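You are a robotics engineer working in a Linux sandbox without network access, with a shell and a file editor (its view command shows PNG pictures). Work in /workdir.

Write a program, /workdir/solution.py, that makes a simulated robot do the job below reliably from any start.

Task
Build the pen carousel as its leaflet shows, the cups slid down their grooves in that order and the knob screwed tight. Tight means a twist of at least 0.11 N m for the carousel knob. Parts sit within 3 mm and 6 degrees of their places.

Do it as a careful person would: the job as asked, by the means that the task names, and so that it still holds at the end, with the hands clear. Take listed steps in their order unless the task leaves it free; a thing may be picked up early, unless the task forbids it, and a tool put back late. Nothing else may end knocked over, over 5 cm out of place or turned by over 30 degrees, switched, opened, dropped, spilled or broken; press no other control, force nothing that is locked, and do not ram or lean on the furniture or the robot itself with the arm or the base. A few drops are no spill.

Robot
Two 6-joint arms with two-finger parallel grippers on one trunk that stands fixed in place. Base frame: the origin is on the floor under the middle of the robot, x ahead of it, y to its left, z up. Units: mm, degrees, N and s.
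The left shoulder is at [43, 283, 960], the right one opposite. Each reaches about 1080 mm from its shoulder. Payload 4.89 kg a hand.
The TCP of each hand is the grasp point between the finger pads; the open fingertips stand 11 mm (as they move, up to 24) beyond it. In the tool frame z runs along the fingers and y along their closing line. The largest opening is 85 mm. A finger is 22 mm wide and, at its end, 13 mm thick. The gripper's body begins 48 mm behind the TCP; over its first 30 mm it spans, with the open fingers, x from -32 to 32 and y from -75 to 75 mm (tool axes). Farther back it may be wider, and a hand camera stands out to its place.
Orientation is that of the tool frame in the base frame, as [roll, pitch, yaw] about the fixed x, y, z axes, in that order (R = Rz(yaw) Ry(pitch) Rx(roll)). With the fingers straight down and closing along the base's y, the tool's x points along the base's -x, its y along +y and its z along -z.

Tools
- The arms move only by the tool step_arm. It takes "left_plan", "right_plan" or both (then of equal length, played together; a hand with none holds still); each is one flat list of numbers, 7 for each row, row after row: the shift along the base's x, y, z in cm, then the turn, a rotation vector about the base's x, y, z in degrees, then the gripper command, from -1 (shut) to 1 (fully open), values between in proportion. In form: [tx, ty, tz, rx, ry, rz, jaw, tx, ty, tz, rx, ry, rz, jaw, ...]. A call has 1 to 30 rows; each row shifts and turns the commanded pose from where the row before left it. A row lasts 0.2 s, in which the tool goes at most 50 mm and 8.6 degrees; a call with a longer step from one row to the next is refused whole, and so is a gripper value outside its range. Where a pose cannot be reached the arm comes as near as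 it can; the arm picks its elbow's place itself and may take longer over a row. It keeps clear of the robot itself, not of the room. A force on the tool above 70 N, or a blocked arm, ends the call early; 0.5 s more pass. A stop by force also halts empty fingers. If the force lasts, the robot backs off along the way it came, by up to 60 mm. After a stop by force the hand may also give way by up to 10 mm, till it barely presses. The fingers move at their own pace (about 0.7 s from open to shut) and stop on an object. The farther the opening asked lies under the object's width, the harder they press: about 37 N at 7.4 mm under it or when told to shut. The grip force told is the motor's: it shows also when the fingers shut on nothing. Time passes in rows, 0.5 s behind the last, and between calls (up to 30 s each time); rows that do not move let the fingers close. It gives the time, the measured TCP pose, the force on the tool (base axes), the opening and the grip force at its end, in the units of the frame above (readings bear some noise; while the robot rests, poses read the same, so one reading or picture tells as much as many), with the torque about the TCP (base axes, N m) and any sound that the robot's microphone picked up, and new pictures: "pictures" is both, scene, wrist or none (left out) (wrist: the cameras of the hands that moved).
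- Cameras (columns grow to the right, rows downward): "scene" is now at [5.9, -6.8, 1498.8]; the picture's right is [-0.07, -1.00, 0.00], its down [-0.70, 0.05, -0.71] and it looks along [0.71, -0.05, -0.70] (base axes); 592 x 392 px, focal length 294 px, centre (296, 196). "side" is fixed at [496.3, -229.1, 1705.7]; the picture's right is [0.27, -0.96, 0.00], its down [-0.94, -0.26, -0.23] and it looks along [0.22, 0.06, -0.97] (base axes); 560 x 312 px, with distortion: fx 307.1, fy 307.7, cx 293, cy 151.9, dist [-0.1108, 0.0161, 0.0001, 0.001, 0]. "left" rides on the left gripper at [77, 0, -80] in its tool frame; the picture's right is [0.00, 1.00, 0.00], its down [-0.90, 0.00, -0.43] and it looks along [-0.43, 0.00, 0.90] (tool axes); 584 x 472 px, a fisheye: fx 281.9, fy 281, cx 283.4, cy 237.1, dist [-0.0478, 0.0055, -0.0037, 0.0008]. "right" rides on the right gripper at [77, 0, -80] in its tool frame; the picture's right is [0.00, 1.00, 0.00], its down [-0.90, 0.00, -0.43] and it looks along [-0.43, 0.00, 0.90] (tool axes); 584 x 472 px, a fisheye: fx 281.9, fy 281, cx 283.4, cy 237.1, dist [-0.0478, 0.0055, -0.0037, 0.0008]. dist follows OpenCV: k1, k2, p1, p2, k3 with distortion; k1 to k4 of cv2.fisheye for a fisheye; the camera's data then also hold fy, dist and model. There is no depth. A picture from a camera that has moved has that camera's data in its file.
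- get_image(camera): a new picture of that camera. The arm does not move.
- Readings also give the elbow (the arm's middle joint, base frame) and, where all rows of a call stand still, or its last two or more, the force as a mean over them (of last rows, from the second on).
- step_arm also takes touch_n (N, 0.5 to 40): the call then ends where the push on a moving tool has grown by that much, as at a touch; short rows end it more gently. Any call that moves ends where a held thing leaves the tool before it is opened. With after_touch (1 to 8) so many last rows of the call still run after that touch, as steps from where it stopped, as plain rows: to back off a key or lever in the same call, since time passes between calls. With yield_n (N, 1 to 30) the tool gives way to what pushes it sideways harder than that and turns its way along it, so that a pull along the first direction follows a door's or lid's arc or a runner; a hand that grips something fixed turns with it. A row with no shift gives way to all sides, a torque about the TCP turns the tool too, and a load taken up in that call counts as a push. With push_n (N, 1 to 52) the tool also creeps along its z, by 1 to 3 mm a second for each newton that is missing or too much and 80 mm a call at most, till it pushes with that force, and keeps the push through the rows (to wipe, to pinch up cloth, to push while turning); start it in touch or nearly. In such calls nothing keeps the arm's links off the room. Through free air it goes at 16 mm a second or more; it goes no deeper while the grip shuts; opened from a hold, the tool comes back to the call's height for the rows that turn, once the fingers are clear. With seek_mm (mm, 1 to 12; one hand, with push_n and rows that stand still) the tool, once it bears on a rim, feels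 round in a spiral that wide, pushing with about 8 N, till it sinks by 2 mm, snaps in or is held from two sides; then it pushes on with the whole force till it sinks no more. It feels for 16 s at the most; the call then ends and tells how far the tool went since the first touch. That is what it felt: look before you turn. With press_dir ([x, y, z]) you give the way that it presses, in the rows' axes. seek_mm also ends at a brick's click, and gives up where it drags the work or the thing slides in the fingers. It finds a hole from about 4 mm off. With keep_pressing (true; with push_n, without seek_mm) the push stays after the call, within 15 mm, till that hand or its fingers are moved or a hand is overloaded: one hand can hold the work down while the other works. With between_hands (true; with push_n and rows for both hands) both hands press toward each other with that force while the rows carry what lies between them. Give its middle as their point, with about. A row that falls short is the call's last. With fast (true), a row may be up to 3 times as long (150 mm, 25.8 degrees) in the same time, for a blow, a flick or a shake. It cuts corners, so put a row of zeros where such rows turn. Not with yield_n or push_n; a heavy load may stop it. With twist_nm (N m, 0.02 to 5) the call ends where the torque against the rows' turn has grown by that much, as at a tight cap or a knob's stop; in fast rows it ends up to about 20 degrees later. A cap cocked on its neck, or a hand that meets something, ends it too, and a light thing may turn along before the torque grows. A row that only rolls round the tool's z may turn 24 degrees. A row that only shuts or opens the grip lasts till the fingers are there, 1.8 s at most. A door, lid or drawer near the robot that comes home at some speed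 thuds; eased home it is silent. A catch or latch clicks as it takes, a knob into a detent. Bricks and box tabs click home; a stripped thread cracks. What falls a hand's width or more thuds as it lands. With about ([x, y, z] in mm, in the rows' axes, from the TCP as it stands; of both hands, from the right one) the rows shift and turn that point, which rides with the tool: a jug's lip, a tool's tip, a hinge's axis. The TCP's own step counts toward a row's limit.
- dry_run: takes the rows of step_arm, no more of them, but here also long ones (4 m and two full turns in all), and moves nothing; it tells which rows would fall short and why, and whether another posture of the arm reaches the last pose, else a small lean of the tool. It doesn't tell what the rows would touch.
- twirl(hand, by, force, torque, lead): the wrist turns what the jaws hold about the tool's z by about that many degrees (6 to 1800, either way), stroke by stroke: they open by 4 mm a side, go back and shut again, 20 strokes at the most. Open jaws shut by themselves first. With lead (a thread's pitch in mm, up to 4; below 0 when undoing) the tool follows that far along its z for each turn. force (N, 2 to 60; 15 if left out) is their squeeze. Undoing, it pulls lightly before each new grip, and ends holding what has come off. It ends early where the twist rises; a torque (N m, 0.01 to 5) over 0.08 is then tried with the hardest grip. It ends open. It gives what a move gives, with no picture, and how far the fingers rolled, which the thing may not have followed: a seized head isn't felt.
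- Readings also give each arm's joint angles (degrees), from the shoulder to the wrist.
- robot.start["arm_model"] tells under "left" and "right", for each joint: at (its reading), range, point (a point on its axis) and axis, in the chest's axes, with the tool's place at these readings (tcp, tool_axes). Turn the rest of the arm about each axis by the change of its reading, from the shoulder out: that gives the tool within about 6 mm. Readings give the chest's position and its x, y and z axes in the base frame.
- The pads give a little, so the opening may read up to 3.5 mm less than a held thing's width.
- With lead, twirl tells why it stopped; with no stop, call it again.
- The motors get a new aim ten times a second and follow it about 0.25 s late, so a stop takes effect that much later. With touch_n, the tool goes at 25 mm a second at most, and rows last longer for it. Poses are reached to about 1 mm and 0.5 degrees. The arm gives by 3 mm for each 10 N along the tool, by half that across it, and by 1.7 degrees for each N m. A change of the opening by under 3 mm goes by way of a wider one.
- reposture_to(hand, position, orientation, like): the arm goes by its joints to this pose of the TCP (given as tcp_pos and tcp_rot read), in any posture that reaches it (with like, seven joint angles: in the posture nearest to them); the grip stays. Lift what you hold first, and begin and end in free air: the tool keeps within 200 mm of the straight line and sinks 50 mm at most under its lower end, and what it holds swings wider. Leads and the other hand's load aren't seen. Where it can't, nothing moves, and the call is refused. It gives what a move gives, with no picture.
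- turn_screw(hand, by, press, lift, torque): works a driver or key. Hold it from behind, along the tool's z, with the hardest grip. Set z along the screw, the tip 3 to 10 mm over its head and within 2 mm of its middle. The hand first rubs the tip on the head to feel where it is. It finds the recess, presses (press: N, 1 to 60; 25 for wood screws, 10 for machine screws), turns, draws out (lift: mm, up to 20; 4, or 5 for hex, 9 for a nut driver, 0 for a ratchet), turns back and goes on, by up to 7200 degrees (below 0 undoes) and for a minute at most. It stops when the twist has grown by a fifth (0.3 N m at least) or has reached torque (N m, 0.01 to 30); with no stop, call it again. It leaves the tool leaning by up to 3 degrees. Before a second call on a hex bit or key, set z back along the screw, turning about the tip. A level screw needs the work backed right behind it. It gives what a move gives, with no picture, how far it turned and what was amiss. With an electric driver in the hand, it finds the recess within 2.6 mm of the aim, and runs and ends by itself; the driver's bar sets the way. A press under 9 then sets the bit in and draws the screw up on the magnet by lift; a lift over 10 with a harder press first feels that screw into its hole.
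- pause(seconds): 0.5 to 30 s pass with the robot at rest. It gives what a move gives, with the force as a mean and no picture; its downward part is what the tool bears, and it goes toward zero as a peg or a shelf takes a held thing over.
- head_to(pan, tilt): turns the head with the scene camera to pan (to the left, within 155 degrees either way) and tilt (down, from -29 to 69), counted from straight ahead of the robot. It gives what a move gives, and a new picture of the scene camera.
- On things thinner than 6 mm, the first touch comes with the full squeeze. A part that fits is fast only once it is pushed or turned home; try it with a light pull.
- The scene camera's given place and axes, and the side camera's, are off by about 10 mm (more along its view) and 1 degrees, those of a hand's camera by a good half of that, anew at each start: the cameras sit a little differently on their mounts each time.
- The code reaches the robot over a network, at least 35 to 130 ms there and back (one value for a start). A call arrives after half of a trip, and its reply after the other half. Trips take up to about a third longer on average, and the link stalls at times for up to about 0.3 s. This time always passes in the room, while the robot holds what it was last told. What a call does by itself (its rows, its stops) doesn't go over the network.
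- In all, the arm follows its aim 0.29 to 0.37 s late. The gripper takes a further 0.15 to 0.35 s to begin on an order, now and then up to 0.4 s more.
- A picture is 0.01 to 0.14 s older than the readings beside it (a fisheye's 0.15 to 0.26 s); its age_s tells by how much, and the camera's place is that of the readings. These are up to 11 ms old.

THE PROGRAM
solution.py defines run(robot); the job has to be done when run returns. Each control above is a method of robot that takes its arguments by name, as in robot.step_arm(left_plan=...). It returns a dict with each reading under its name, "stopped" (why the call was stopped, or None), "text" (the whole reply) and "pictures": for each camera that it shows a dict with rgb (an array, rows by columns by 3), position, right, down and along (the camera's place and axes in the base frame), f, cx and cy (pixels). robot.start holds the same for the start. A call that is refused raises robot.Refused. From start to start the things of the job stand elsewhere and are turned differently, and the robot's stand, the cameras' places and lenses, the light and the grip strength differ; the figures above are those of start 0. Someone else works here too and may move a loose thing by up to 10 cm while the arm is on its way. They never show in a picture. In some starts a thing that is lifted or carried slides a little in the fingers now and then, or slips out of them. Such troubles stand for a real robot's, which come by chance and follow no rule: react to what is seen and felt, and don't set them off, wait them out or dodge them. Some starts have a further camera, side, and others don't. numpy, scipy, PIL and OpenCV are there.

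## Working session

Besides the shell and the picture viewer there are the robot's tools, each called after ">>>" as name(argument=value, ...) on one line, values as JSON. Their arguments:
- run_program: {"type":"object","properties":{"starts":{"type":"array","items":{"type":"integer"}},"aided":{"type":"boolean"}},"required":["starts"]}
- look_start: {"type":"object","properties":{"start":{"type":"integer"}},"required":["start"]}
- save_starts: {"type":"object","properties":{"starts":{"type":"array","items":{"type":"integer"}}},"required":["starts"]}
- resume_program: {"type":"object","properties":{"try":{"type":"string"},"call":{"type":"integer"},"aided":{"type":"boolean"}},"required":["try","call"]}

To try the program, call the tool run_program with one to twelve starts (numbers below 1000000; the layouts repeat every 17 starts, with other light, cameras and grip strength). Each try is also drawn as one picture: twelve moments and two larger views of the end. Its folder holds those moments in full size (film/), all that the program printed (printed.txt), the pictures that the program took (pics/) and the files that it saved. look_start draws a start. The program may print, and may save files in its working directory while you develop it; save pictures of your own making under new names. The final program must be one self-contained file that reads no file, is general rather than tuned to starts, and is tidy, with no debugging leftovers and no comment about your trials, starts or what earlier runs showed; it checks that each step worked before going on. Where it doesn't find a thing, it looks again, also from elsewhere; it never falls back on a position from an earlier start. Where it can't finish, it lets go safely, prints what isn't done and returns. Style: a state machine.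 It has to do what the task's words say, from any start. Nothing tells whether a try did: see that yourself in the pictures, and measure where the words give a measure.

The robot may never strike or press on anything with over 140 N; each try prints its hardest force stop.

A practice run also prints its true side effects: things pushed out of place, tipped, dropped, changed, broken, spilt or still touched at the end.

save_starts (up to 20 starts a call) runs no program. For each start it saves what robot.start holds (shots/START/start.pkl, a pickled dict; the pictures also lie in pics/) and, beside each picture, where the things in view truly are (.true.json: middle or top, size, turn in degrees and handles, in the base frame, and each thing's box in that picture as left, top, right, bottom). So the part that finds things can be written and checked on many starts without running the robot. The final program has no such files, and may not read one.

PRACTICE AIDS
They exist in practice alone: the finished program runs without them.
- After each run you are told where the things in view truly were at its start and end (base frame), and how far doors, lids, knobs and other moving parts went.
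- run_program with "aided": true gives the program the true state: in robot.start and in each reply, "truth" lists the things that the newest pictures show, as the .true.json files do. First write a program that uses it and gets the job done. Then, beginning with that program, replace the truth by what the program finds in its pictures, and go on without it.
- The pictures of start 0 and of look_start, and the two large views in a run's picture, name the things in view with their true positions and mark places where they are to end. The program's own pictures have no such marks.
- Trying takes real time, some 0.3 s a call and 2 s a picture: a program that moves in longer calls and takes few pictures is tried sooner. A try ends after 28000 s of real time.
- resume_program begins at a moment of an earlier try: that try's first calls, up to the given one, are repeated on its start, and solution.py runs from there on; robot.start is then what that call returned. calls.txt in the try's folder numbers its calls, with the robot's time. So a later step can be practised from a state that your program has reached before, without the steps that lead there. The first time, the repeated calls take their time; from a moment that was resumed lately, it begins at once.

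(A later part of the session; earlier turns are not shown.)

```bash
cd /workdir && wc -l src/*.py && cat build.sh && cat src/a_geometry.py src/b_shapes.py
```

```text
  248 src/a_geometry.py
  142 src/b_shapes.py
  269 src/c_vision.py
  170 src/d_arm.py
  225 src/e_table.py
  215 src/f_plan.py
  345 src/g_job.py
 1614 total
#!/bin/bash
# build.sh [final]: joins src/*.py (and the dev harness) into solution.py
cd /workdir
if [ "$1" = final ]; then cat src/*.py > solution.py; else cat src/*.py dev/harness.py dev/extra.py > solution.py 2>/dev/null; fi
python3 -m pyflakes solution.py 2>/dev/null | grep -v "imported but unused\|redefinition"
python3 -m py_compile solution.py && wc -l solution.py
"""Builds the pen carousel: ring, turntable, the four cups in the leaflet's order, then the knob.

The parts are found and measured by fitting their outlines to the pictures of the hand cameras,
whose mounts are calibrated on the way. A state machine looks, picks the next step from what it
sees, does it with guarded moves and looks again. Units: mm, degrees, N; base frame.
"""
import itertools
from collections import Counter
from dataclasses import dataclass, field
from functools import cached_property, lru_cache

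import cv2
import numpy as np
from scipy import ndimage
from scipy.spatial import ConvexHull
from scipy.spatial.transform import Rotation

# ------------------------------------------------------------------ geometry

UP = np.array([0.0, 0.0, 1.0])


def unit(vectors):
    vectors = np.asarray(vectors, float)
    return vectors / np.maximum(np.linalg.norm(vectors, axis=-1, keepdims=True), 1e-9)


def turn(vector):
    return Rotation.from_rotvec(vector, degrees=True).as_matrix()


def spin(angle):
    return turn([0, 0, angle])


def turn_vector(matrix):
    return Rotation.from_matrix(matrix).as_rotvec(degrees=True)


def wrap(angle):
    return (angle + 180) % 360 - 180


def direction(vector):
    return np.degrees(np.arctan2(vector[1], vector[0]))


def circle_points(count):
    angles = np.arange(count) * 2 * np.pi / count
    return np.stack([np.cos(angles), np.sin(angles), np.zeros(count)], 1)


def grid(*axes):
    return np.stack(np.meshgrid(*axes, indexing="ij"), -1).reshape(-1, len(axes))


class Pose:
    def __init__(self, p=(0, 0, 0), R=np.eye(3)):
        self.p, self.R = np.array(p, float), np.array(R, float)

    def __matmul__(self, other):
        return Pose(self.world(other.p), self.R @ other.R)

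    def inverse(self):
        return Pose(-self.p @ self.R, self.R.T)

    def world(self, points):
        return np.asarray(points) @ self.R.T + self.p

    def local(self, points):
        return (np.asarray(points) - self.p) @ self.R

    def shifted(self, shift):
        return Pose(self.p + shift, self.R)

    def nudged(self, step):
        """Shifted by step[:3] and turned about its own origin by step[3:]."""
        return Pose(self.p + step[:3], turn(step[3:]) @ self.R)

    def step_from(self, other):
        return np.r_[self.p - other.p, turn_vector(self.R @ other.R.T)]

    @property
    def tilt(self):
        return np.degrees(np.arccos(np.clip(self.R[2, 2], -1, 1)))

    @property
    def upright(self):
        """The orientation without its tilt."""
        return spin(direction(self.R[:, 0]))


class Solid:
    """The convex hull of some corners, with points along its edges."""

    def __init__(self, corners, colour=None):
        self.corners, self.colour = np.asarray(corners, float), colour
        hull = ConvexHull(self.corners)
        self.planes = np.unique(hull.equations.round(4), axis=0)
        self.triangles = self.corners[hull.simplices]
        points = [self.corners]
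        for face, others in enumerate(hull.neighbors):
            for k, other in enumerate(others):
                if other > face and hull.equations[face, :3] @ hull.equations[other, :3] < 0.999:
                    a, b = np.delete(self.triangles[face], k, 0)
                    points.append(np.linspace(a, b, int(np.linalg.norm(b - a) / 10) + 2)[1:-1])
        self.skin = np.vstack(points)


def box(xs, ys, zs, colour=None):
    return Solid(grid(xs, ys, zs), colour)


def drum(radius, bottom, top, colour=None):
    rim = radius * circle_points(16 if radius > 25 else 8)
    return Solid(np.vstack([rim + bottom * UP, rim + top * UP]), colour)


def edge_rows(centres, tangents, radius, facing, spread):
    """Samples of a rounded edge. It shows where a line of sight grazes it within spread of
    the way it is facing; with no spread it is a crease, which shows from all sides."""
    def column(value, width):
        return np.broadcast_to(value, (len(centres), width))
    limit = -2 if spread is None else np.cos(np.radians(spread))
    return np.vstack([
        np.hstack([centres, column(side * tangents, 3), column(radius, 1), column(facing, 3), column(limit, 1)])
        for side in ((1,) if spread is None else (1, -1))])


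def straight_edge(a, b, radius=0.0, facing=UP, spread=None):
    a, b = np.array(a, float), np.array(b, float)
    centres = np.linspace(a, b, int(np.linalg.norm(b - a) / 3) + 2)
    return edge_rows(centres, unit(b - a), radius, unit(facing), spread)


def rod_edge(radius, bottom, top):
    return straight_edge(bottom * UP, top * UP, radius, spread=180)


def rim_edge(radius, height, fillet, outward=1, upward=1, spread=45):
    radial = circle_points(int(16 + radius))
    centres = radial * (radius - outward * fillet) + UP * (height - upward * fillet)
    return edge_rows(centres, np.cross(UP, radial), fillet, unit(outward * radial + upward * UP), spread)


class Shape:
    """Solids, which hide things and must be kept clear of, and the edges that show in pictures."""

    def __init__(self, solids, edges=()):
        self.solids = list(solids)
        self.edges = np.vstack([np.zeros((0, 11)), *edges])

    def __add__(self, other):
        return Shape(self.solids + other.solids, [self.edges, other.edges])

    def placed(self, pose):
        edges = self.edges.copy()
        edges[:, :3] = pose.world(edges[:, :3])
        edges[:, 3:6] = edges[:, 3:6] @ pose.R.T
        edges[:, 7:10] = edges[:, 7:10] @ pose.R.T
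        return Shape([Solid(pose.world(s.corners), s.colour) for s in self.solids], [edges])

    @cached_property
    def planes(self):
        most = max(len(s.planes) for s in self.solids)
        return np.array([s.planes[np.arange(most) % len(s.planes)] for s in self.solids], np.float32)

    @cached_property
    def skin(self):
        return np.vstack([s.skin for s in self.solids])

    @cached_property
    def middle(self):
        return (self.skin.min(0) + self.skin.max(0)) / 2

    @cached_property
    def radius(self):
        return np.linalg.norm(self.skin - self.middle, axis=1).max()

    @cached_property
    def faces(self):
        """Points spread evenly over the surface, and the colour of each."""
        triangles = np.vstack([s.triangles for s in self.solids])
        colours = np.array([s.colour for s in self.solids for _ in s.triangles])
        sides = triangles[:, 1:] - triangles[:, :1]
        areas = np.linalg.norm(np.cross(sides[:, 0], sides[:, 1]), axis=1)
        chance = np.random.default_rng(0)
        chosen = chance.choice(len(areas), 150, p=areas / areas.sum())
        points = np.einsum("nk,nkd->nd", chance.dirichlet([1, 1, 1], len(chosen)), triangles[chosen])
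        return points, colours[chosen]

    def heights(self, points):
        return (self.planes[..., :3] @ np.asarray(points, np.float32).T) + self.planes[..., 3:]

    def distance(self, points):
        return self.heights(points).max(1).min(0)

    def hides(self, points, eye, skin=0.9):
        """Which points a solid hides from the eye; its outer skin counts as clear."""
        near, far = self.heights(points) + skin, self.heights([eye]) + skin
        crossing = near / np.where(np.abs(near - far) < 1e-6, -1e-6, near - far)
        enter = np.where(near > far + 1e-6, crossing, 0).max(1)
        leave = np.where(near > far + 1e-6, 1, crossing).min(1)
        return (np.maximum(enter, 0) < np.minimum(leave, 1)).any(0)

    def outline(self, eye):
        """The points of the edges that show from the eye, and their tangents."""
        centres, tangents, radii, facing, limits = np.split(self.edges, [3, 6, 7, 10], 1)
        rays = centres - eye
        rays -= (rays * tangents).sum(1, keepdims=True) * tangents
        lean = np.minimum(radii / np.maximum(np.linalg.norm(rays, axis=1, keepdims=True), 1e-6), 0.9)
        normals = np.cross(tangents, unit(rays)) * np.sqrt(1 - lean ** 2) - unit(rays) * lean
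        shown = (normals * facing).sum(1) >= limits[:, 0]
        points, tangents = (centres + radii * normals)[shown], tangents[shown]
        free = ~self.hides(points, eye)
        return points[free], tangents[free]


@dataclass(eq=False)
class Body:
    shape: Shape
    pose: Pose

    @property
    def middle(self):
        return self.pose.world(self.shape.middle)

    @property
    def skin(self):
        return self.pose.world(self.shape.skin)

    def at(self, pose):
        return Body(self.shape, pose)

    def distance(self, points):
        """The least distance to any of the points; distances over 40 count as 40."""
        points = points[np.linalg.norm(points - self.middle, axis=1) < self.shape.radius + 40]
        return min(40, self.shape.distance(self.pose.local(points)).min()) if len(points) else 40

    def gap(self, other):
        if np.linalg.norm(self.middle - other.middle) > self.shape.radius + other.shape.radius + 40:
            return 40
        return min(self.distance(other.skin), other.distance(self.skin))

    def hides(self, points, eye, skin=0.9):
        return self.shape.hides(self.pose.local(points), self.pose.local(eye), skin)


# ------------------------------------------------------------------ the kit and the gripper
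# Each part's origin lies in the middle of its underside.

FOOT_RADIUS, FOOT_TOP, POST_TOP = 70.0, 16.0, 151.0
RING_RADIUS, RING_HEIGHT = 20.9, 8.7
PLATE_RADIUS, PLATE_TOP, HUB_HALF, HUB_TOP, SLEEVE_RADIUS, SLEEVE_TOP = 83.6, 4.5, 25.8, 59.6, 10.7, 112.0
CUP_HALF, TONGUE_OUT, TONGUE_HALF, TONGUE_TOP, CUP_ORBIT = 24.8, 30.9, 7.85, 55.0, 51.0
KNOB_RADIUS, KNOB_HEIGHT, KNOB_SEAT, THREAD_PITCH = 15.9, 25.2, 138.0, 1.25
CUP_HEIGHTS = {"red": 100.0, "yellow": 88.0, "teal": 76.0, "blue": 64.0}   # counter-clockwise from above
QUARTERS = [spin(90 * k) for k in range(4)]


def foot_shape():
    return Shape(
        [drum(FOOT_RADIUS, 0, FOOT_TOP, "grey"), drum(5, FOOT_TOP, POST_TOP, "grey")],
        [rim_edge(FOOT_RADIUS, 13.2, 0), rim_edge(FOOT_RADIUS, 3, 0, upward=-1),
         rod_edge(4.85, FOOT_TOP + 10, 137), rod_edge(4, 141, POST_TOP - 2), rim_edge(4, POST_TOP, 0.8)])


def ring_shape():
    return Shape(
        [drum(RING_RADIUS, 0, RING_HEIGHT, "brass")],
        [rim_edge(20.75, RING_HEIGHT, 0, spread=None), rim_edge(RING_RADIUS, 0, 0.5, upward=-1),
         rim_edge(5.7, RING_HEIGHT, 0, spread=None)])


def turntable_shape():
    a = HUB_HALF
    edges = [rim_edge(PLATE_RADIUS, PLATE_TOP, 0, spread=None),
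             rod_edge(SLEEVE_RADIUS, HUB_TOP + 3, SLEEVE_TOP - 3), rim_edge(SLEEVE_RADIUS, SLEEVE_TOP, 1),
             rim_edge(5.2, SLEEVE_TOP, 0, spread=None)]
    for Q in QUARTERS:
        edges += [straight_edge(Q @ [a, a, 7], Q @ [a, a, HUB_TOP - 2], 0, Q @ [1, 1, 0], 45),
                  straight_edge(Q @ [a - 6, -5, HUB_TOP], Q @ [a - 6, 5, HUB_TOP])]
        for side in (1, -1):
            edges += [straight_edge(Q @ [a, side * 9, HUB_TOP], Q @ [a, side * (a - 2), HUB_TOP]),
                      straight_edge(Q @ [a, side * 5.6, 8], Q @ [a, side * 5.6, HUB_TOP - 3])]
    return Shape([drum(PLATE_RADIUS, 0, PLATE_TOP, "white"), box([-a, a], [-a, a], [0, HUB_TOP], "white"),
                  drum(SLEEVE_RADIUS, HUB_TOP, SLEEVE_TOP, "white")], edges)


def cup_shape(colour):
    """A cup without its tongue: it looks the same from its four sides."""
    top, a, corner, fillet, wall = CUP_HEIGHTS[colour], CUP_HALF, 5.0, 0.8, 2.9
    b, outer, inner = a - corner, a - fillet, a - wall + fillet
    edges = []
    for Q in QUARTERS:
        edges.append(straight_edge(Q @ [b, b, 4], Q @ [b, b, top - 4], corner, Q @ [1, 1, 0], 45))
        for x, z, facing in ((outer, top - fillet, [1, 0, 1]), (inner, top - fillet, [-1, 0, 1]),
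                             (outer, 2.2, [1, 0, -1])):
            edges.append(straight_edge(Q @ [x, 1 - b, z], Q @ [x, b - 1, z], fillet, Q @ facing, 45))
    corners = [Q @ [a, side * (a - 3), z] for Q in QUARTERS for side in (1, -1) for z in (0, top)]
    return Shape([Solid(corners, colour)], edges)


@lru_cache(maxsize=None)
def tongue_shape(colour):
    """The dovetail on a cup's -x side."""
    x, y = -TONGUE_OUT, TONGUE_HALF
    return Shape([box([x, -CUP_HALF], [-y, y], [0, TONGUE_TOP], colour)],
                 [straight_edge([x, side * y, 8], [x, side * y, TONGUE_TOP - 2]) for side in (1, -1)]
                 + [straight_edge([x, 2 - y, TONGUE_TOP], [x, y - 2, TONGUE_TOP])])


@lru_cache(maxsize=None)
def facings(colour):
    """The eight poses in which a cup without its tongue fills the same space; four are upside down."""
    return [end @ Pose(R=Q) for end in (Pose(), Pose(CUP_HEIGHTS[colour] * UP, turn([180, 0, 0]))) for Q in QUARTERS]


def knob_shape():
    return Shape(
        [drum(KNOB_RADIUS, 7, KNOB_HEIGHT, "black"), drum(10, 0, 7, "black")],
        [rod_edge(KNOB_RADIUS, 9, KNOB_HEIGHT - 3), rod_edge(10, 1, 6), rim_edge(14.2, KNOB_HEIGHT, 0, spread=None),
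         rim_edge(KNOB_RADIUS, 6.4, 2, upward=-1), rim_edge(10, 0, 0.3, upward=-1)])


@dataclass(eq=False)
class Part:
    name: str
    plain: Shape          # its shape while it is not known which way it faces
    period: int           # the turn after which that shape looks the same again; 0 if it is round
    width: float          # between the pads
    grip: float           # the height of the point that the pads hold
    depth: float          # how far the fingertips go past that point
    entry: float = 0.0    # its height over the table where it meets its mate
    seat: Pose = None     # its place in the foot's frame
    body: Body = None     # where it was seen last
    lost: bool = True
    votes: np.ndarray = None    # for a cup: the evidence for each of its facings, the likeliest first
    close_views: list = field(default_factory=list)    # taken to settle its facing

    @property
    def is_cup(self):
        return self.name.endswith("cup")

    @property
    def colour(self):
        return self.plain.solids[0].colour

    def distance(self, place):
        """How near it comes to a place, seen from above."""
        return np.hypot(*(self.body.skin - place)[:, :2].T).min()

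    @property
    def facing_is_known(self):
        if not self.is_cup or len(self.close_views) > 4:
            return True
        return self.votes[0] - self.votes[1:].max() > (0.9 if self.votes[0] > 0.5 else 1.5)


def kit():
    """The parts in the leaflet's order."""
    plate = FOOT_TOP + RING_HEIGHT
    cups = [Part(colour + " cup", cup_shape(colour), 90, 2 * CUP_HALF, height - 11, 11, plate + HUB_TOP,
                 Pose(R=Q) @ Pose([CUP_ORBIT, 0, plate + PLATE_TOP]))
            for Q, (colour, height) in zip(QUARTERS, CUP_HEIGHTS.items())]
    return [Part("foot", foot_shape(), 0, 10, POST_TOP - 18, 20),
            Part("ring", ring_shape(), 0, 2 * RING_RADIUS, RING_HEIGHT / 2, 10, POST_TOP, Pose(FOOT_TOP * UP)),
            Part("turntable", turntable_shape(), 90, 2 * SLEEVE_RADIUS, SLEEVE_TOP - 18, 20, POST_TOP, Pose(plate * UP)),
            *cups,
            Part("knob", knob_shape(), 0, 2 * KNOB_RADIUS, 16, 12, POST_TOP, Pose(KNOB_SEAT * UP))]


def fingertip(opening):
    """How far the fingertips stand beyond the TCP; they swing out as the gripper shuts."""
    return np.sqrt(57.15 ** 2 - (opening / 2 - 5.1) ** 2) - 32.2


@lru_cache(maxsize=None)
def gripper_shape(opening, trim=0):
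    """Camera, plug, body, palm and fingers in the tool frame; trim shortens the fingertips."""
    tip, inner = fingertip(opening), opening / 2
    solids = [box([30, 92], [-16, 16], [-105, -66]), box([-62, -30], [-25, 25], [-105, -68]),
              drum(40, -190, -80), box([-32, 32], [-42, 42], [-80, -48])]
    for side in (1, -1):
        solids.append(box([-11, 11], [side * inner, side * (inner + 13)], [tip - 38, tip - trim]))
        profile = [(inner, tip - 38), (inner + 14, tip - 32), (inner + 34, tip - 44), (72, -62), (72, -95), (10, -62)]
        solids.append(Solid([(x, side * y, z) for x in (-18, 18) for y, z in profile]))
    return Shape(solids)
```

```bash
cd /workdir && cat src/c_vision.py
```

```text
# ------------------------------------------------------------------ pictures

WORK_AREA = ((540, 1080), (-560, 380))    # x and y of the table that the hands can serve
MIDDLE_OF_TABLE = grid(np.arange(680, 900, 12), np.arange(-330, 200, 12), [0])
HUES = {"red": 4, "brass": 41, "yellow": 45, "teal": 175, "blue": 225}
SHADES = {"black": (0.85, 0.5), "grey": (1.05, 0.65), "white": (0.95, 1.4)}    # brightness: not yet, fully
FINE = (3, 3, 2, 2, 1.5, 1.5)    # how many pixels away edges are sought in the rounds of a fit
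COARSE = (9, 4, *FINE)


def ramp(values, low, high):
    return np.clip((values - low) / (high - low), 0, 1)


def sample(image, pixels):
    """The image at the pixels, of any leading shape; zero outside it."""
    shape = (*pixels.shape[:-1], *image.shape[2:])
    if not pixels.size:
        return np.zeros(shape, np.float32)
    rows = pixels.reshape(len(pixels), -1, 2).astype(np.float32)
    return cv2.remap(image, rows, None, cv2.INTER_LINEAR).reshape(shape)


@dataclass(eq=False)
class Mount:
    """A hand camera's pose in the tool frame."""
    pose: Pose


class View:
    """A hand camera's picture, with the pose of the tool that took it."""

    def __init__(self, picture, pose, mount, opening, table):
        self.picture, self.pose, self.mount, self.table = picture, pose, mount, table
        self.hiding = [Body(Shape(gripper_shape(round(opening)).solids[3:]), pose)]
        self.colour_maps = {}

    @property
    def camera(self):
        return self.pose @ self.mount.pose

    @cached_property
    def image(self):
        return cv2.GaussianBlur(self.picture["rgb"].astype(np.float32), (0, 0), 0.6)

    @cached_property
    def grain(self):
        """The edges' directions as doubled angles: length 1 at a clear edge, 0 on a plain face."""
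        levels = cv2.GaussianBlur(np.sqrt(self.image + 8), (0, 0), 0.6)
        gx, gy = cv2.Sobel(levels, -1, 1, 0), cv2.Sobel(levels, -1, 0, 1)
        xx, yy, xy = (gx * gx).sum(2), (gy * gy).sum(2), (gx * gy).sum(2)
        return np.dstack([xx - yy, 2 * xy]) / (xx + yy + 1.5)[..., None]

    @cached_property
    def hsv(self):
        """The picture's colours, balanced so that the table is grey and has brightness 1."""
        points = MIDDLE_OF_TABLE + self.table * UP
        colours = sample(self.image, self.pixels(points[self.shows(points)]))
        colours = colours[np.ptp(colours, axis=1) < 0.25 * colours.max(1, initial=1)]
        grey = np.median(colours, 0) if len(colours) > 20 else np.full(3, 120)
        return cv2.cvtColor((self.image / grey).astype(np.float32), cv2.COLOR_RGB2HSV)

    def colour_map(self, colour):
        """How well each pixel has the colour, from 0 to 1."""
        if colour not in self.colour_maps:
            hue, saturation, value = cv2.split(self.hsv)
            if colour in HUES:
                match = ramp(np.abs(wrap(hue - HUES[colour])), 22, 12) * ramp(saturation, 0.28, 0.45)
            else:
                match = ramp(value, *SHADES[colour]) * ramp(saturation, 0.3, 0.18)
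            self.colour_maps[colour] = match
        return self.colour_maps[colour]

    def pixels(self, points):
        x, y, z = np.moveaxis(self.camera.local(points), -1, 0)
        lens, off_axis = self.picture, np.sqrt(x * x + y * y) + 1e-9
        angle = np.arctan2(off_axis, z)
        scale = angle * np.polyval([*lens["dist"][::-1], 1], angle ** 2) / off_axis
        return np.stack([lens["cx"] + lens["f"] * x * scale, lens["cy"] + lens["fy"] * y * scale], -1)

    def pixel_slopes(self, points):
        """How the points' pixels change per millimetre along x, y and z."""
        return (self.pixels(points + 0.1 * np.eye(3)[:, None]) - self.pixels(points)) / 0.1

    def shows(self, points, others=()):
        """Which points lie in the picture, hidden neither by the fingers nor by the other bodies."""
        eye, pixels = self.camera.p, self.pixels(points)
        size = np.array(self.picture["rgb"].shape[1::-1])
        shown = (np.abs(pixels - size / 2) < size / 2 - 6).all(1)
        shown &= np.linalg.norm(pixels - size / 2, axis=1) < 0.47 * size[0]
        shown &= self.camera.local(points)[:, 2] > 20
        for body in (*self.hiding, *others):
            shown[shown] = ~body.hides(points[shown], eye, skin=0.2)
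        return shown

    def outline(self, body, others=()):
        """The points of the body's edges that should show, their pixels and the normals there."""
        points, tangents = body.shape.outline(body.pose.local(self.camera.p))
        points, tangents = body.pose.world(points), tangents @ body.pose.R.T
        shown = self.shows(points, others)
        points, tangents = points[shown], tangents[shown]
        pixels = self.pixels(points)
        along = unit(self.pixels(points + 0.1 * tangents) - pixels)
        return points, pixels, along[:, ::-1] * [1, -1]

    def agreement(self, pixels, normals):
        """How well the picture has edges with these normals at the pixels, from -1 to 1."""
        doubled = np.stack([normals[:, 0] ** 2 - normals[:, 1] ** 2, 2 * normals[:, 0] * normals[:, 1]], 1)
        grain = sample(self.grain, pixels)
        return grain[..., 0] * doubled[:, 0] + grain[..., 1] * doubled[:, 1]

    def nearest_edges(self, pixels, normals, reach):
        """How far along each normal the likeliest edge lies, and how strong it is."""
        offsets = np.arange(-reach - 1, reach + 1.01, 0.5)
        line = pixels[:, None] + offsets[:, None] * normals[:, None]
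        beside = (normals[:, ::-1] * [1, -1])[:, None]
        profile = sum(sample(self.image, line + k * beside) for k in (-1, 0, 1)) / 3
        slope, offsets = np.linalg.norm(profile[:, 2:] - profile[:, :-2], axis=-1), offsets[2:-2]
        left, centre, right = slope[:, :-2], slope[:, 1:-1], slope[:, 2:]
        merit = (centre > left) * (centre >= right) * np.sqrt(centre) * np.exp(-(offsets / reach) ** 2)
        best = np.arange(len(pixels)), merit.argmax(1)
        bend = np.minimum(left[best] - 2 * centre[best] + right[best], -1e-6)
        between = np.clip(0.25 * (left[best] - right[best]) / bend, -0.25, 0.25)
        return offsets[best[1]] + between, centre[best] * (merit[best] > 0)


class Prior:
    """Where a pose is expected, with the spread of its three shifts and three turns about the axes."""

    def __init__(self, pose, spread, axes=np.eye(3)):
        scale = np.kron(np.eye(2), axes.T) / np.array(spread, float)[:, None]
        self.pose, self.weight = pose, scale.T @ scale


def edge_equations(view, body, reach, others):
    """The pixel distances from a body's outline to the picture's edges, their weights, and how
    they change with the poses of the body, the tool and the camera's mount. With a long reach,
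    the outline first slides as a whole to where it suits the picture best."""
    points, pixels, normals = view.outline(body, others)
    slide, trust = np.zeros(2), 1.0
    if reach > 3 and len(points):
        slides = grid(*[np.arange(-reach, reach + 1)] * 2)
        scores = view.agreement(pixels[::3] + slides[:, None], normals[::3]).mean(1)
        slide, trust, reach = slides[scores.argmax()], ramp(scores.max(), 0.2, 0.5), 3
    misses, strength = view.nearest_edges(pixels + slide, normals, reach)
    weights = trust * ramp(strength, 2, 15) / (1 + (misses / (0.4 * reach)) ** 2) / (0.45 * reach) ** 2
    misses += normals @ slide
    slopes = (view.pixel_slopes(points) * normals).sum(-1).T

    def change(origin, axes=np.eye(3)):
        return np.hstack([slopes @ axes, np.radians(np.cross(points - origin, slopes)) @ axes])
    return misses, weights, {body: change(body.pose.p), view: -change(view.pose.p),
                             view.mount: -change(view.camera.p, view.pose.R)}


def fit(bodies, views, priors, reaches, others=()):
    """Moves all that has a prior (bodies, views, mounts) until the outlines lie on the edges."""
    slots = {thing: slice(6 * k, 6 * k + 6) for k, thing in enumerate(priors)}
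    for reach in reaches:
        normal, pull = np.zeros((6 * len(slots),) * 2), np.zeros(6 * len(slots))
        for thing, prior in priors.items():
            normal[slots[thing], slots[thing]] += prior.weight
            pull[slots[thing]] += prior.weight @ prior.pose.step_from(thing.pose)
        for view, body in itertools.product(views, bodies):
            rest = [other for other in (*bodies, *others) if other is not body]
            misses, weights, changes = edge_equations(view, body, reach, rest)
            free = [(slots[thing], change) for thing, change in changes.items() if thing in slots]
            for rows, change in free:
                pull[rows] += change.T @ (weights * misses)
                for columns, other in free:
                    normal[rows, columns] += change.T @ (weights[:, None] * other)
        step = np.linalg.solve(normal, pull)
        for thing, slot in slots.items():
            thing.pose = thing.pose.nudged(step[slot])


def search(shape, poses, shifts, views, others=(), each_alone=False):
    """For each pose, its best shift by the agreement of the outline: (agreement, pose), best first.
    Views that are not calibrated yet each choose a shift alone."""
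    found = []
    for pose in poses:
        sums, count = [], 10
        for view in views:
            points, pixels, normals = view.outline(Body(shape, pose), others)
            some = slice(0, None, len(points) // 70 + 1)
            moved = pixels[some] + np.tensordot(shifts, view.pixel_slopes(points[some]), 1)
            sums.append(view.agreement(moved, normals[some]).sum(1))
            count += len(points[some])
        if each_alone:
            score, shift = np.max(sums, 1).sum(), np.median(shifts[np.argmax(sums, 1)], 0)
        else:
            score, shift = np.sum(sums, 0).max(), shifts[np.sum(sums, 0).argmax()]
        found.append((score / count, pose.shifted(shift)))
    return sorted(found, key=lambda entry: -entry[0])


def support(body, views, others=()):
    """How well the pictures show the body's outline and its colours, each about 0 to 1."""
    edges, colours = [np.zeros(10)], [np.zeros(3)]
    points, names = body.pose.world(body.shape.faces[0]), body.shape.faces[1]
    for view in views:
        _, pixels, normals = view.outline(body, others)
        edges.append(view.agreement(pixels, normals))
        shown = view.shows(points, (body, *others))
        for colour in set(names):
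            colours.append(sample(view.colour_map(colour), view.pixels(points[shown & (names == colour)])))
    return np.concatenate(edges).mean(), np.concatenate(colours).mean()


def blobs(shape, views, table, count):
    """The places on the table where the shape's colours stand out most from their surroundings."""
    xs, ys = (np.arange(*span, 9.0) for span in WORK_AREA)
    places = grid(xs, ys, [table]).astype(np.float32)
    outermost = np.argsort(-np.linalg.norm(shape.faces[0][:, :2], axis=1))[:60:2]
    points, names = shape.faces[0][outermost] * [0.85, 0.85, 1], shape.faces[1][outermost]
    around = (np.linalg.norm(shape.skin[:, :2], axis=1).max() + 12) * circle_points(12)
    total, seen = np.zeros(len(places)), np.full(len(places), 0.7)
    for view in views:
        shown = view.shows(places + shape.middle)
        seen += shown
        for colour in set(names):
            inside, outside = (sample(view.colour_map(colour), view.pixels(places[shown, None] + offsets)).mean(1)
                               for offsets in (points[names == colour], around))
            total[shown] += (inside - outside) * np.mean(names == colour)
    contrast = (total / seen).reshape(len(xs), len(ys))
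    peaks = np.flatnonzero((contrast == ndimage.maximum_filter(contrast, 7)) & (contrast > 0.08))
    return places[peaks[np.argsort(-contrast.flat[peaks])[:count]]].astype(float)


def tongue_evidence(view, cup, colour, others):
    """Above 0 if the view shows a tongue on the cup's -x side, by its creases or its bulge; below 0 if none."""
    tongue, own = Body(tongue_shape(colour), cup.pose), view.outline(cup)[1]
    if len(own) < 20:
        return 0
    _, pixels, normals = view.outline(tongue, (cup, *others))
    apart = np.linalg.norm(pixels[:, None] - own, axis=2).min(1) > 3.5
    creases = view.agreement(pixels[apart], normals[apart]) - 0.33
    ridge = cup.pose.world(grid([1.5 - TONGUE_OUT], np.linspace(-6, 6, 4), np.linspace(8, TONGUE_TOP - 3, 12)))
    pixels = view.pixels(ridge[view.shows(ridge, (cup, *others))])
    hull = cv2.convexHull(view.pixels(cup.skin).astype(np.float32))
    beside = np.array([cv2.pointPolygonTest(hull, tuple(pixel), True) < -1.2 for pixel in pixels], bool)
    bulge = sample(view.colour_map(colour), pixels[beside]) - 0.5
    slant = np.linalg.norm(np.cross(unit(cup.middle - view.camera.p), cup.pose.R[:, 2]))
    return ramp(slant, 0.25, 0.45) * (creases.sum() / max(len(creases), 25) + bulge.sum() / max(len(bulge), 20))


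def mouth_evidence(view, cup, colour, others):
    """Above 0 if the cup's top shows the edges and shades of an opening; below 0 if it is a plain face."""
    span = np.linspace(-19, 19, 12)
    points = cup.pose.world(grid(span, span, [CUP_HEIGHTS[colour]]))
    shown = view.shows(points, others)
    if shown.mean() < 0.8 or unit(view.camera.p - points.mean(0)) @ cup.pose.R[:, 2] < 0.3:
        return 0
    pixels = view.pixels(points[shown])
    dark, bright = np.percentile(sample(view.image, pixels).max(1), [5, 95])
    return 2 * (np.linalg.norm(sample(view.grain, pixels), axis=1).mean() - dark / max(bright, 1))


def facing_votes(cup, colour, views, others):
    """The evidence in the views for each of a cup's facings."""
    turned, votes = [cup.at(cup.pose @ facing) for facing in facings(colour)], np.zeros(8)
    for view in views:
        upright = mouth_evidence(view, turned[0], colour, others) - mouth_evidence(view, turned[4], colour, others)
        evidence = np.repeat([min(upright, 0), min(-upright, 0)], 4)
        evidence = evidence + [tongue_evidence(view, body, colour, others) for body in turned]
        votes += ramp(np.linalg.norm(cup.middle - view.camera.p), 600, 300) * evidence
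    return votes
```

```bash
cd /workdir && cat src/d_arm.py src/e_table.py
```

```text
# ------------------------------------------------------------------ the arms

FINGERS_DOWN = np.diag([-1.0, 1.0, -1.0])
WIDE_OPEN = 85
ARM_RADIUS = 62          # of the wrist's housings and the forearm
MOST_ROLL = 168          # of the last joint, either way
HELD = (4, 1.5, 4, 0.7, 4, 2)    # spreads of a held part's pose; the second axis is the closing line


class Trouble(Exception):
    """A step did not go as planned."""


def tool_pose(position, heading, pitch=0.0):
    """Fingers down with the camera behind them along the heading, pitched to point ahead."""
    return Pose(position, spin(heading) @ turn([0, -pitch, 0]) @ FINGERS_DOWN)


class Arm:
    def __init__(self, robot, name, readings):
        self.robot, self.name, self.readings = robot, name, readings
        self.opening = WIDE_OPEN
        self.parked = False
        self.load = None     # the held part's body, in the tool frame
        model, picture = readings["arm_model"][name], readings["pictures"][name]
        points, axes, tcp = np.array(model["point"]), np.array(model["axis"]), np.array(model["tcp"])
        self.shoulder = points[0] + readings["chest position"]
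        self.length = sum(np.linalg.norm(np.cross(points[j] - points[i], axes[1])) for i, j in ((1, 3), (3, 4)))
        self.side_offset = (points[6] - points[0]) @ axes[1]
        self.wrist_length = abs((points[6] - points[5]) @ axes[5])
        self.hand_length = abs((tcp - points[5]) @ axes[6])
        axes = Rotation.from_matrix(np.transpose([picture[key] for key in ("right", "down", "along")]))
        self.mount = Mount(self.tool.inverse() @ Pose(picture["position"], axes.as_matrix()))
        self.lens = picture
        self.aim = self.tool     # where the last order sends the tool

    @property
    def tool(self):
        angles = Rotation.from_euler("xyz", self.readings[self.name + "_tcp_rot"], degrees=True)
        return Pose(self.readings[self.name + "_tcp_pos"], angles.as_matrix())

    @property
    def width(self):
        return self.readings[self.name + "_gripper_width"]

    @property
    def force(self):
        return np.array(self.readings[self.name + "_wrist_force"])

    @property
    def side(self):
        return np.sign(self.shoulder[1])

    def carried(self, tool):
        """The bodies that the hand would hold at that pose."""
        return [self.load.at(tool @ self.load.pose)] if self.load else []

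    def posture(self, tool):
        """The reach to spare, the last joint's angle, the arm's azimuth and points in wrist and forearm."""
        along = tool.R[:, 2]
        wrist = tool.p - self.hand_length * along - self.shoulder
        azimuth = direction(wrist) - np.degrees(np.arcsin(self.side_offset / max(np.hypot(*wrist[:2]), 200)))
        across = spin(azimuth)[:, 1]
        forward = unit(np.cross(along, across))
        bend = wrist - self.wrist_length * forward
        forearm = bend - self.side_offset * across
        roll = direction([-tool.R[:, 0] @ forward, -tool.R[:, 1] @ forward])
        points = self.shoulder + np.array([wrist, bend, forearm, 0.88 * forearm, 0.76 * forearm])
        return self.length - np.linalg.norm(forearm), roll, azimuth, points

    def spare(self, tool):
        return self.posture(tool)[0]

    def reaches(self, tool, spare=6):
        left, roll, _, _ = self.posture(tool)
        return left > spare and abs(roll) < MOST_ROLL

    def drawn_in(self, tool, spare=6):
        """The pose, brought nearer to the shoulder if it is out of reach."""
        while self.spare(tool) < spare:
            tool = tool.shifted(2 * unit((self.shoulder - tool.p) * [1, 1, 0]))
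        return tool

    def line(self, start, goal, stride, twist=8):
        """Poses along a straight way that turns the way round which the last joint allows."""
        def heading(tool):
            azimuth = self.posture(tool)[2]
            return azimuth + wrap(direction(tool.R[:, 1]) - 90 - azimuth)
        swing = heading(goal) - heading(start)
        rest = turn_vector(spin(-swing) @ goal.R @ start.R.T)
        count = int(max(np.linalg.norm(goal.p - start.p) / stride, (abs(swing) + np.linalg.norm(rest)) / twist)) + 1
        return [Pose(start.p + t * (goal.p - start.p), spin(t * swing) @ turn(t * rest) @ start.R)
                for t in np.linspace(0, 1, count + 1)]

    def call(self, control, **arguments):
        reply = getattr(self.robot, control)(**arguments)
        self.readings.update(reply)
        if reply["stopped"] or control == "twirl":
            self.aim = self.tool
        return reply["stopped"] or ""

    def follow(self, poses, **options):
        """Runs from the first of the poses through the others; tells whether a touch ended that."""
        jaw = 2 * self.opening / WIDE_OPEN - 1
        for first in range(0, len(poses) - 1, 30):
            piece = poses[first:first + 31]
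            steps = [b.step_from(a) for a, b in zip(piece, piece[1:])]
            plan = [float(value) for step in steps for value in (*(step[:3] / 10), *step[3:], jaw)]
            stopped = self.call("step_arm", **{self.name + "_plan": plan}, **options)
            if "as much as was asked" in stopped:
                return True
            if stopped:
                raise Trouble(stopped)
            self.aim = piece[-1]
        return False

    def move(self, goal, stride=45, **options):
        return self.follow(self.line(self.aim, goal, stride), **options)

    def rise(self, height, stride=25):
        """Goes straight up, as far as the reach allows."""
        self.follow([self.drawn_in(tool, 2) for tool in self.line(self.aim, self.aim.shifted(height * UP), stride)])

    def settle(self, goal):
        """Goes to a pose and corrects it until it reads right to about half a millimetre sideways."""
        if np.linalg.norm(goal.step_from(self.aim)) > 0.3:
            self.move(goal, stride=10)
        for _ in range(3):
            error = self.tool.step_from(goal)
            if np.hypot(*error[:2]) < 0.55 and abs(error[2]) < 1.5:
                break
            self.aim = goal.nudged(0.8 * error)
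            self.move(goal, stride=10)

    def set_opening(self, opening):
        if opening != self.opening:
            self.opening = opening
            self.move(self.aim)

    def look(self, table):
        self.call("pause", seconds=0.5)
        picture = self.robot.get_image(camera=self.name)["pictures"][self.name]
        return View(picture, self.tool, self.mount, self.width, table)

    def measure_load(self, view):
        """Finds where the held part sits in the fingers; tells whether the view shows it."""
        body, = self.carried(view.pose)
        closing = view.pose.R[:, 1]
        across = unit(np.cross(closing, body.pose.R[:, 2]))
        prior = Prior(body.pose, HELD, np.stack([across, closing, np.cross(across, closing)], 1))
        fit([body], [view], {body: prior}, (18, *COARSE))
        seen = support(body, [view])[0] > 0.4
        if seen:
            self.load = body.at(view.pose.inverse() @ body.pose)
        view.hiding += self.carried(view.pose)
        return seen

    def imagine(self, tool):
        """A view from that pose, good only for telling what would show."""
        view = View(self.lens, tool, self.mount, self.width, None)
        view.hiding += self.carried(tool)
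        return view

    def viewpoint(self, target, distance, heading, pitch):
        """The tool pose from which the camera sees the target clear of the fingers."""
        tool = tool_pose([0, 0, 0], heading, pitch)
        camera = tool @ self.mount.pose
        return tool.shifted(target - camera.world(distance * unit([0, 0.12, 1])))


# ------------------------------------------------------------------ what is known of the table

USUAL_TABLE_HEIGHT = 730.0    # a first guess; the survey measures it
STANDING = (15, 15, 0.4, 0.15, 0.15, 10)    # spreads of a part's pose
TUMBLED = (10, 10, 5, 10, 10, 10)
SEATED = (0.5, 0.5, 5, 1, 1, 3)


def square_of_shifts(reach, step=2.0):
    return grid(*[np.arange(-reach, reach + 0.1, step)] * 2, [0])


def lying_turns(part):
    """The turns from upright in which a part can come to rest."""
    angles = (90,) if part.is_cup else {"knob": (90, 105, 180), "turntable": (123,)}.get(part.name, ())
    return [turn([0, angle, 0]) for angle in angles]


def resting(shape, place, R, floor):
    """The pose with the shape's middle over the place and its lowest point on the floor."""
    return Pose([*(place - R @ shape.middle)[:2], floor - (shape.skin @ R[2]).min()], R)


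def wedge(toward, start, slope, height, table):
    """Unknown ground that rises away from the parts, beyond start in the direction toward."""
    profile = [(start, 0), (start + slope * height, height), (start + 400, height), (start + 400, 0)]
    corners = [(x, y, table + z) for x, z in profile for y in (-1200, 1200)]
    return Body(Shape([Solid(corners)]), Pose(R=spin(toward)))


class Table:
    """The table's height, the growing carousel (base) and the parts that are still loose."""

    def __init__(self):
        self.height = USUAL_TABLE_HEIGHT
        self.base, *self.loose = kit()
        self.built = []
        self.held = None
        self.footprints = np.zeros((0, 2))
        self.surroundings = []

    @property
    def parts(self):
        return [self.base, *self.loose]

    @property
    def lost(self):
        return [part for part in self.parts if part.lost]

    @property
    def lying(self):
        """The loose parts whose places on the table are known."""
        return [part for part in self.loose if not part.lost and part is not self.held]

    def stands_on(self, site):
        return np.linalg.norm(site - self.base.body.pose.p) < 6

    def bodies(self, *but):
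        return [part.body for part in self.parts if not part.lost and part not in (*but, self.held)]

    def calibrate(self, views, mounts):
        """Finds the cameras' mounts, the table's height and the parts from views of them all."""
        priors = {mount: Prior(mount.pose, (6, 6, 9, 0.8, 0.8, 0.8)) for mount in mounts}
        priors.update({view: Prior(view.pose, (0.25, 0.25, 0.25, 0.03, 0.03, 0.03)) for view in views})

        def adjust(bodies, reaches):
            own = {body: Prior(body.pose, (20, 20, 10, 0.1, 0.1, 20)) for body in bodies}
            fit(bodies, views, {**priors, **own}, reaches)
            self.height = np.median([body.pose.p[2] for body in bodies])

        places = {part: blobs(part.plain, views, self.height, 4) for part in self.parts}
        rough = []
        for part in self.parts:
            if part.plain.radius > 40 and len(places[part]):
                poses = [Pose(place, R) for place in places[part][:2] for R in self.turns(part)]
                pose = search(part.plain, poses, square_of_shifts(21, 3), views, each_alone=True)[0][1]
                rough.append(Body(part.plain, pose))
        if len(rough) < 3:
            raise Trouble("too few parts are in sight to calibrate the cameras")
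        adjust(rough, (16, 10, 6, 4, 3, 2))
        found = [part for part in self.parts if self.locate(part, views, places[part])]
        if len(found) < 4:
            raise Trouble("the pictures do not agree with each other")
        adjust([part.body for part in found], (4, 3, 2, 1.5, 1.5))
        for part in found:
            self.put(part, part.body.pose.shifted((self.height - part.body.pose.p[2]) * UP), views)

    @staticmethod
    def turns(part):
        return [spin(angle) for angle in range(0, part.period or 1, 10)]

    def put(self, part, pose, views):
        """Takes note of a part that has been found anew."""
        part.body, part.lost = Body(part.plain, pose), False
        part.votes, part.close_views = np.zeros(8), []
        self.vote(part, views)
        self.footprints = np.vstack([self.footprints, part.body.skin[:, :2]])
        far, left, right = self.footprints[:, 0].max(), self.footprints[:, 1].max(), -self.footprints[:, 1].min()
        self.surroundings = [wedge(0, far + 15, 0.45, 280, self.height),
                             wedge(90, left + 30, 1, 115, self.height), wedge(-90, right + 30, 1, 115, self.height)]

    def vote(self, part, views):
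        """Adds what the views tell of a cup's facing, and turns its frame to the likeliest one."""
        if part.is_cup:
            votes = part.votes + facing_votes(Body(part.plain, part.body.pose), part.colour, views, self.bodies(part))
            turns = np.array([facing.R for facing in facings(part.colour)])
            best = facings(part.colour)[votes.argmax()]
            part.votes = votes[np.einsum("aij,bij->ab", best.R @ turns, turns).argmax(1)]
            shape = part.plain + tongue_shape(part.colour) if part.facing_is_known else part.plain
            part.body = Body(shape, part.body.pose @ best)

    def locate(self, part, views, places=None, tumbled=False):
        """Seeks a part all over the table, upright or also tumbled; tells whether it was found."""
        shape, others = part.plain, self.bodies(part)
        best, best_merit = None, 0.6
        for place in blobs(shape, views, self.height, 4) if places is None else places:
            guesses = []
            for floor in self.floors(part, place):
                poses = [Pose([*place[:2], floor], R) for R in self.turns(part)]
                pose = search(shape, poses, square_of_shifts(10 + shape.radius // 8 * 2), views, others)[0][1]
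                guesses += [(pose, STANDING)] + [(pose, TUMBLED)] * tumbled
            for lying in lying_turns(part) if tumbled else []:
                poses = [resting(shape, place, spin(angle) @ lying, self.height) for angle in range(0, 360, 10)]
                guesses += [(pose, TUMBLED) for _, pose in search(shape, poses, square_of_shifts(24), views, others)[:3]]
            for pose, spread in guesses:
                body = Body(shape, pose)
                fit([body], views, {body: Prior(pose, spread)}, FINE if spread is STANDING else COARSE, others)
                edges, colour = support(body, views, others)
                merit = edges - 0.03 * (spread is TUMBLED)
                if merit > best_merit and colour > 0.35 and body.skin[:, 2].min() > self.height - 6:
                    best, best_merit = body, merit
            if best_merit > 0.78:
                break
        if best:
            self.put(part, best.pose, views)
        return best is not None

    def floors(self, part, place):
        """The heights on which a part may stand at a place: the table, or the carousel's disc."""
        if part is self.base or self.base.lost or np.hypot(*(place - self.base.body.pose.p)[:2]) > PLATE_RADIUS:
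            return [self.height]
        return [self.height, self.height + FOOT_TOP + (RING_HEIGHT + PLATE_TOP) * (len(self.built) > 1)]

    def track(self, part, views, others=(), spread=None):
        """Measures a part near its last pose; tells whether it is still there."""
        body, others = part.body.at(part.body.pose), [*self.bodies(part), *others]
        prior = Prior(body.pose, spread or TUMBLED)
        if body.pose.tilt < 4 and body.pose.p[2] < self.height + 3:
            prior = Prior(Pose([*body.pose.p[:2], self.height], body.pose.upright), STANDING)
        fit([body], views, {body: prior}, COARSE, others)
        part.lost = support(body, views, others)[0] < 0.42
        if not part.lost:
            part.body = body
            self.vote(part, views)
        return not part.lost

    def seats(self, part):
        """The places that the next part may take on the carousel."""
        first_cup = part.is_cup and not self.built[-1].is_cup
        angles = range(0, 360, 90 if first_cup else 360 if part.is_cup else 15)
        return [self.base.body.pose @ Pose(R=spin(angle)) @ part.seat for angle in angles]

    def seated(self, part, views):
        """The seat in which the views show the part, or None. The carousel may have turned a little."""
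        base, others = self.base.body, self.bodies(part, self.base)
        seats = self.seats(part)[:None if part.period else 1]
        seat = search(part.plain, seats, square_of_shifts(0), views, others)[0][1]
        whole = Body(base.shape.placed(seat.inverse() @ base.pose) + part.plain, seat)
        spread = (3, 3, *STANDING[2:]) if self.built or part.period else (1, 1, 0.4, 0.15, 0.15, 0.01)
        fit([whole], views, {whole: Prior(seat, spread)}, (6, 4, *FINE), others)
        base = base.at(whole.pose @ seat.inverse() @ base.pose)
        body = Body(part.plain, whole.pose)
        fit([body], views, {body: Prior(whole.pose, SEATED)}, FINE, [base, *others])
        error = np.abs(body.pose.step_from(whole.pose))
        fits = max(*error[:3], abs(body.pose.p[2] - self.height - part.seat.p[2])) < 2.3 and error[3:].max() < 4
        stayed = np.linalg.norm(base.pose.p - self.base.body.pose.p) < 3.5
        if not (fits and stayed and support(body, views, [base, *others])[0] > 0.5):
            return None
        if part.is_cup:
            votes = facing_votes(body, part.colour, views, [base, *others])
            if votes[0] < votes.max() - 0.6:
                return None
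        self.base.body = base
        return whole.pose

    def review(self, view):
        """Marks as lost the parts that the view should show and does not."""
        for part in self.parts:
            if part.lost or part is self.held or np.linalg.norm(part.body.middle - view.camera.p) > 400:
                continue
            others = self.bodies(part)
            whole = len(part.body.shape.outline(part.body.pose.local(view.camera.p))[0])
            if len(view.outline(part.body, others)[0]) > 0.7 * whole:
                part.lost = search(part.body.shape, [part.body.pose], square_of_shifts(3, 1), [view], others)[0][0] < 0.3

    def room(self, arm, tool, opening, carried=(), but=()):
        """The least gap, up to 40 mm, between an arm with its hand at that pose and anything else."""
        hand = [Body(gripper_shape(round(opening), trim=5), tool), *carried]
        links = arm.posture(tool)[3]
        gaps = [body.skin[:, 2].min() - self.height for body in hand] + [links[:, 2].min() - ARM_RADIUS - self.height]
        for body in self.bodies(*but) + self.surroundings:
            gaps += [body.gap(piece) for piece in hand]
            gaps.append(body.shape.distance(body.pose.local(links)).min() - ARM_RADIUS)
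        return min(gaps)

    def places(self, radius):
        """Points where a thing of that radius stands within the ground that the parts have covered."""
        points = grid(*(np.arange(*span, 12.0) for span in WORK_AREA))
        sides = ConvexHull(self.footprints).equations
        points = points[(points @ sides[:, :2].T + sides[:, 2]).max(1) < -radius]
        return np.c_[points, np.full(len(points), self.height)]

    def mounted(self, part, seat):
        """Adds the part to the carousel, whose frame turns so that the part has its own seat."""
        frame = seat @ part.seat.inverse()
        added = part.plain + tongue_shape(part.colour) if part.is_cup else part.plain
        self.base.plain = self.base.plain.placed(frame.inverse() @ self.base.body.pose) + added.placed(part.seat)
        self.base.body = Body(self.base.plain, frame)
        self.base.period = 360 if part.is_cup else max(self.base.period, part.period)
        if part.name == "turntable":
            self.base.width, self.base.grip, self.base.depth = 8, POST_TOP - 6, 5
        self.loose.remove(part)
        self.built.append(part)
```

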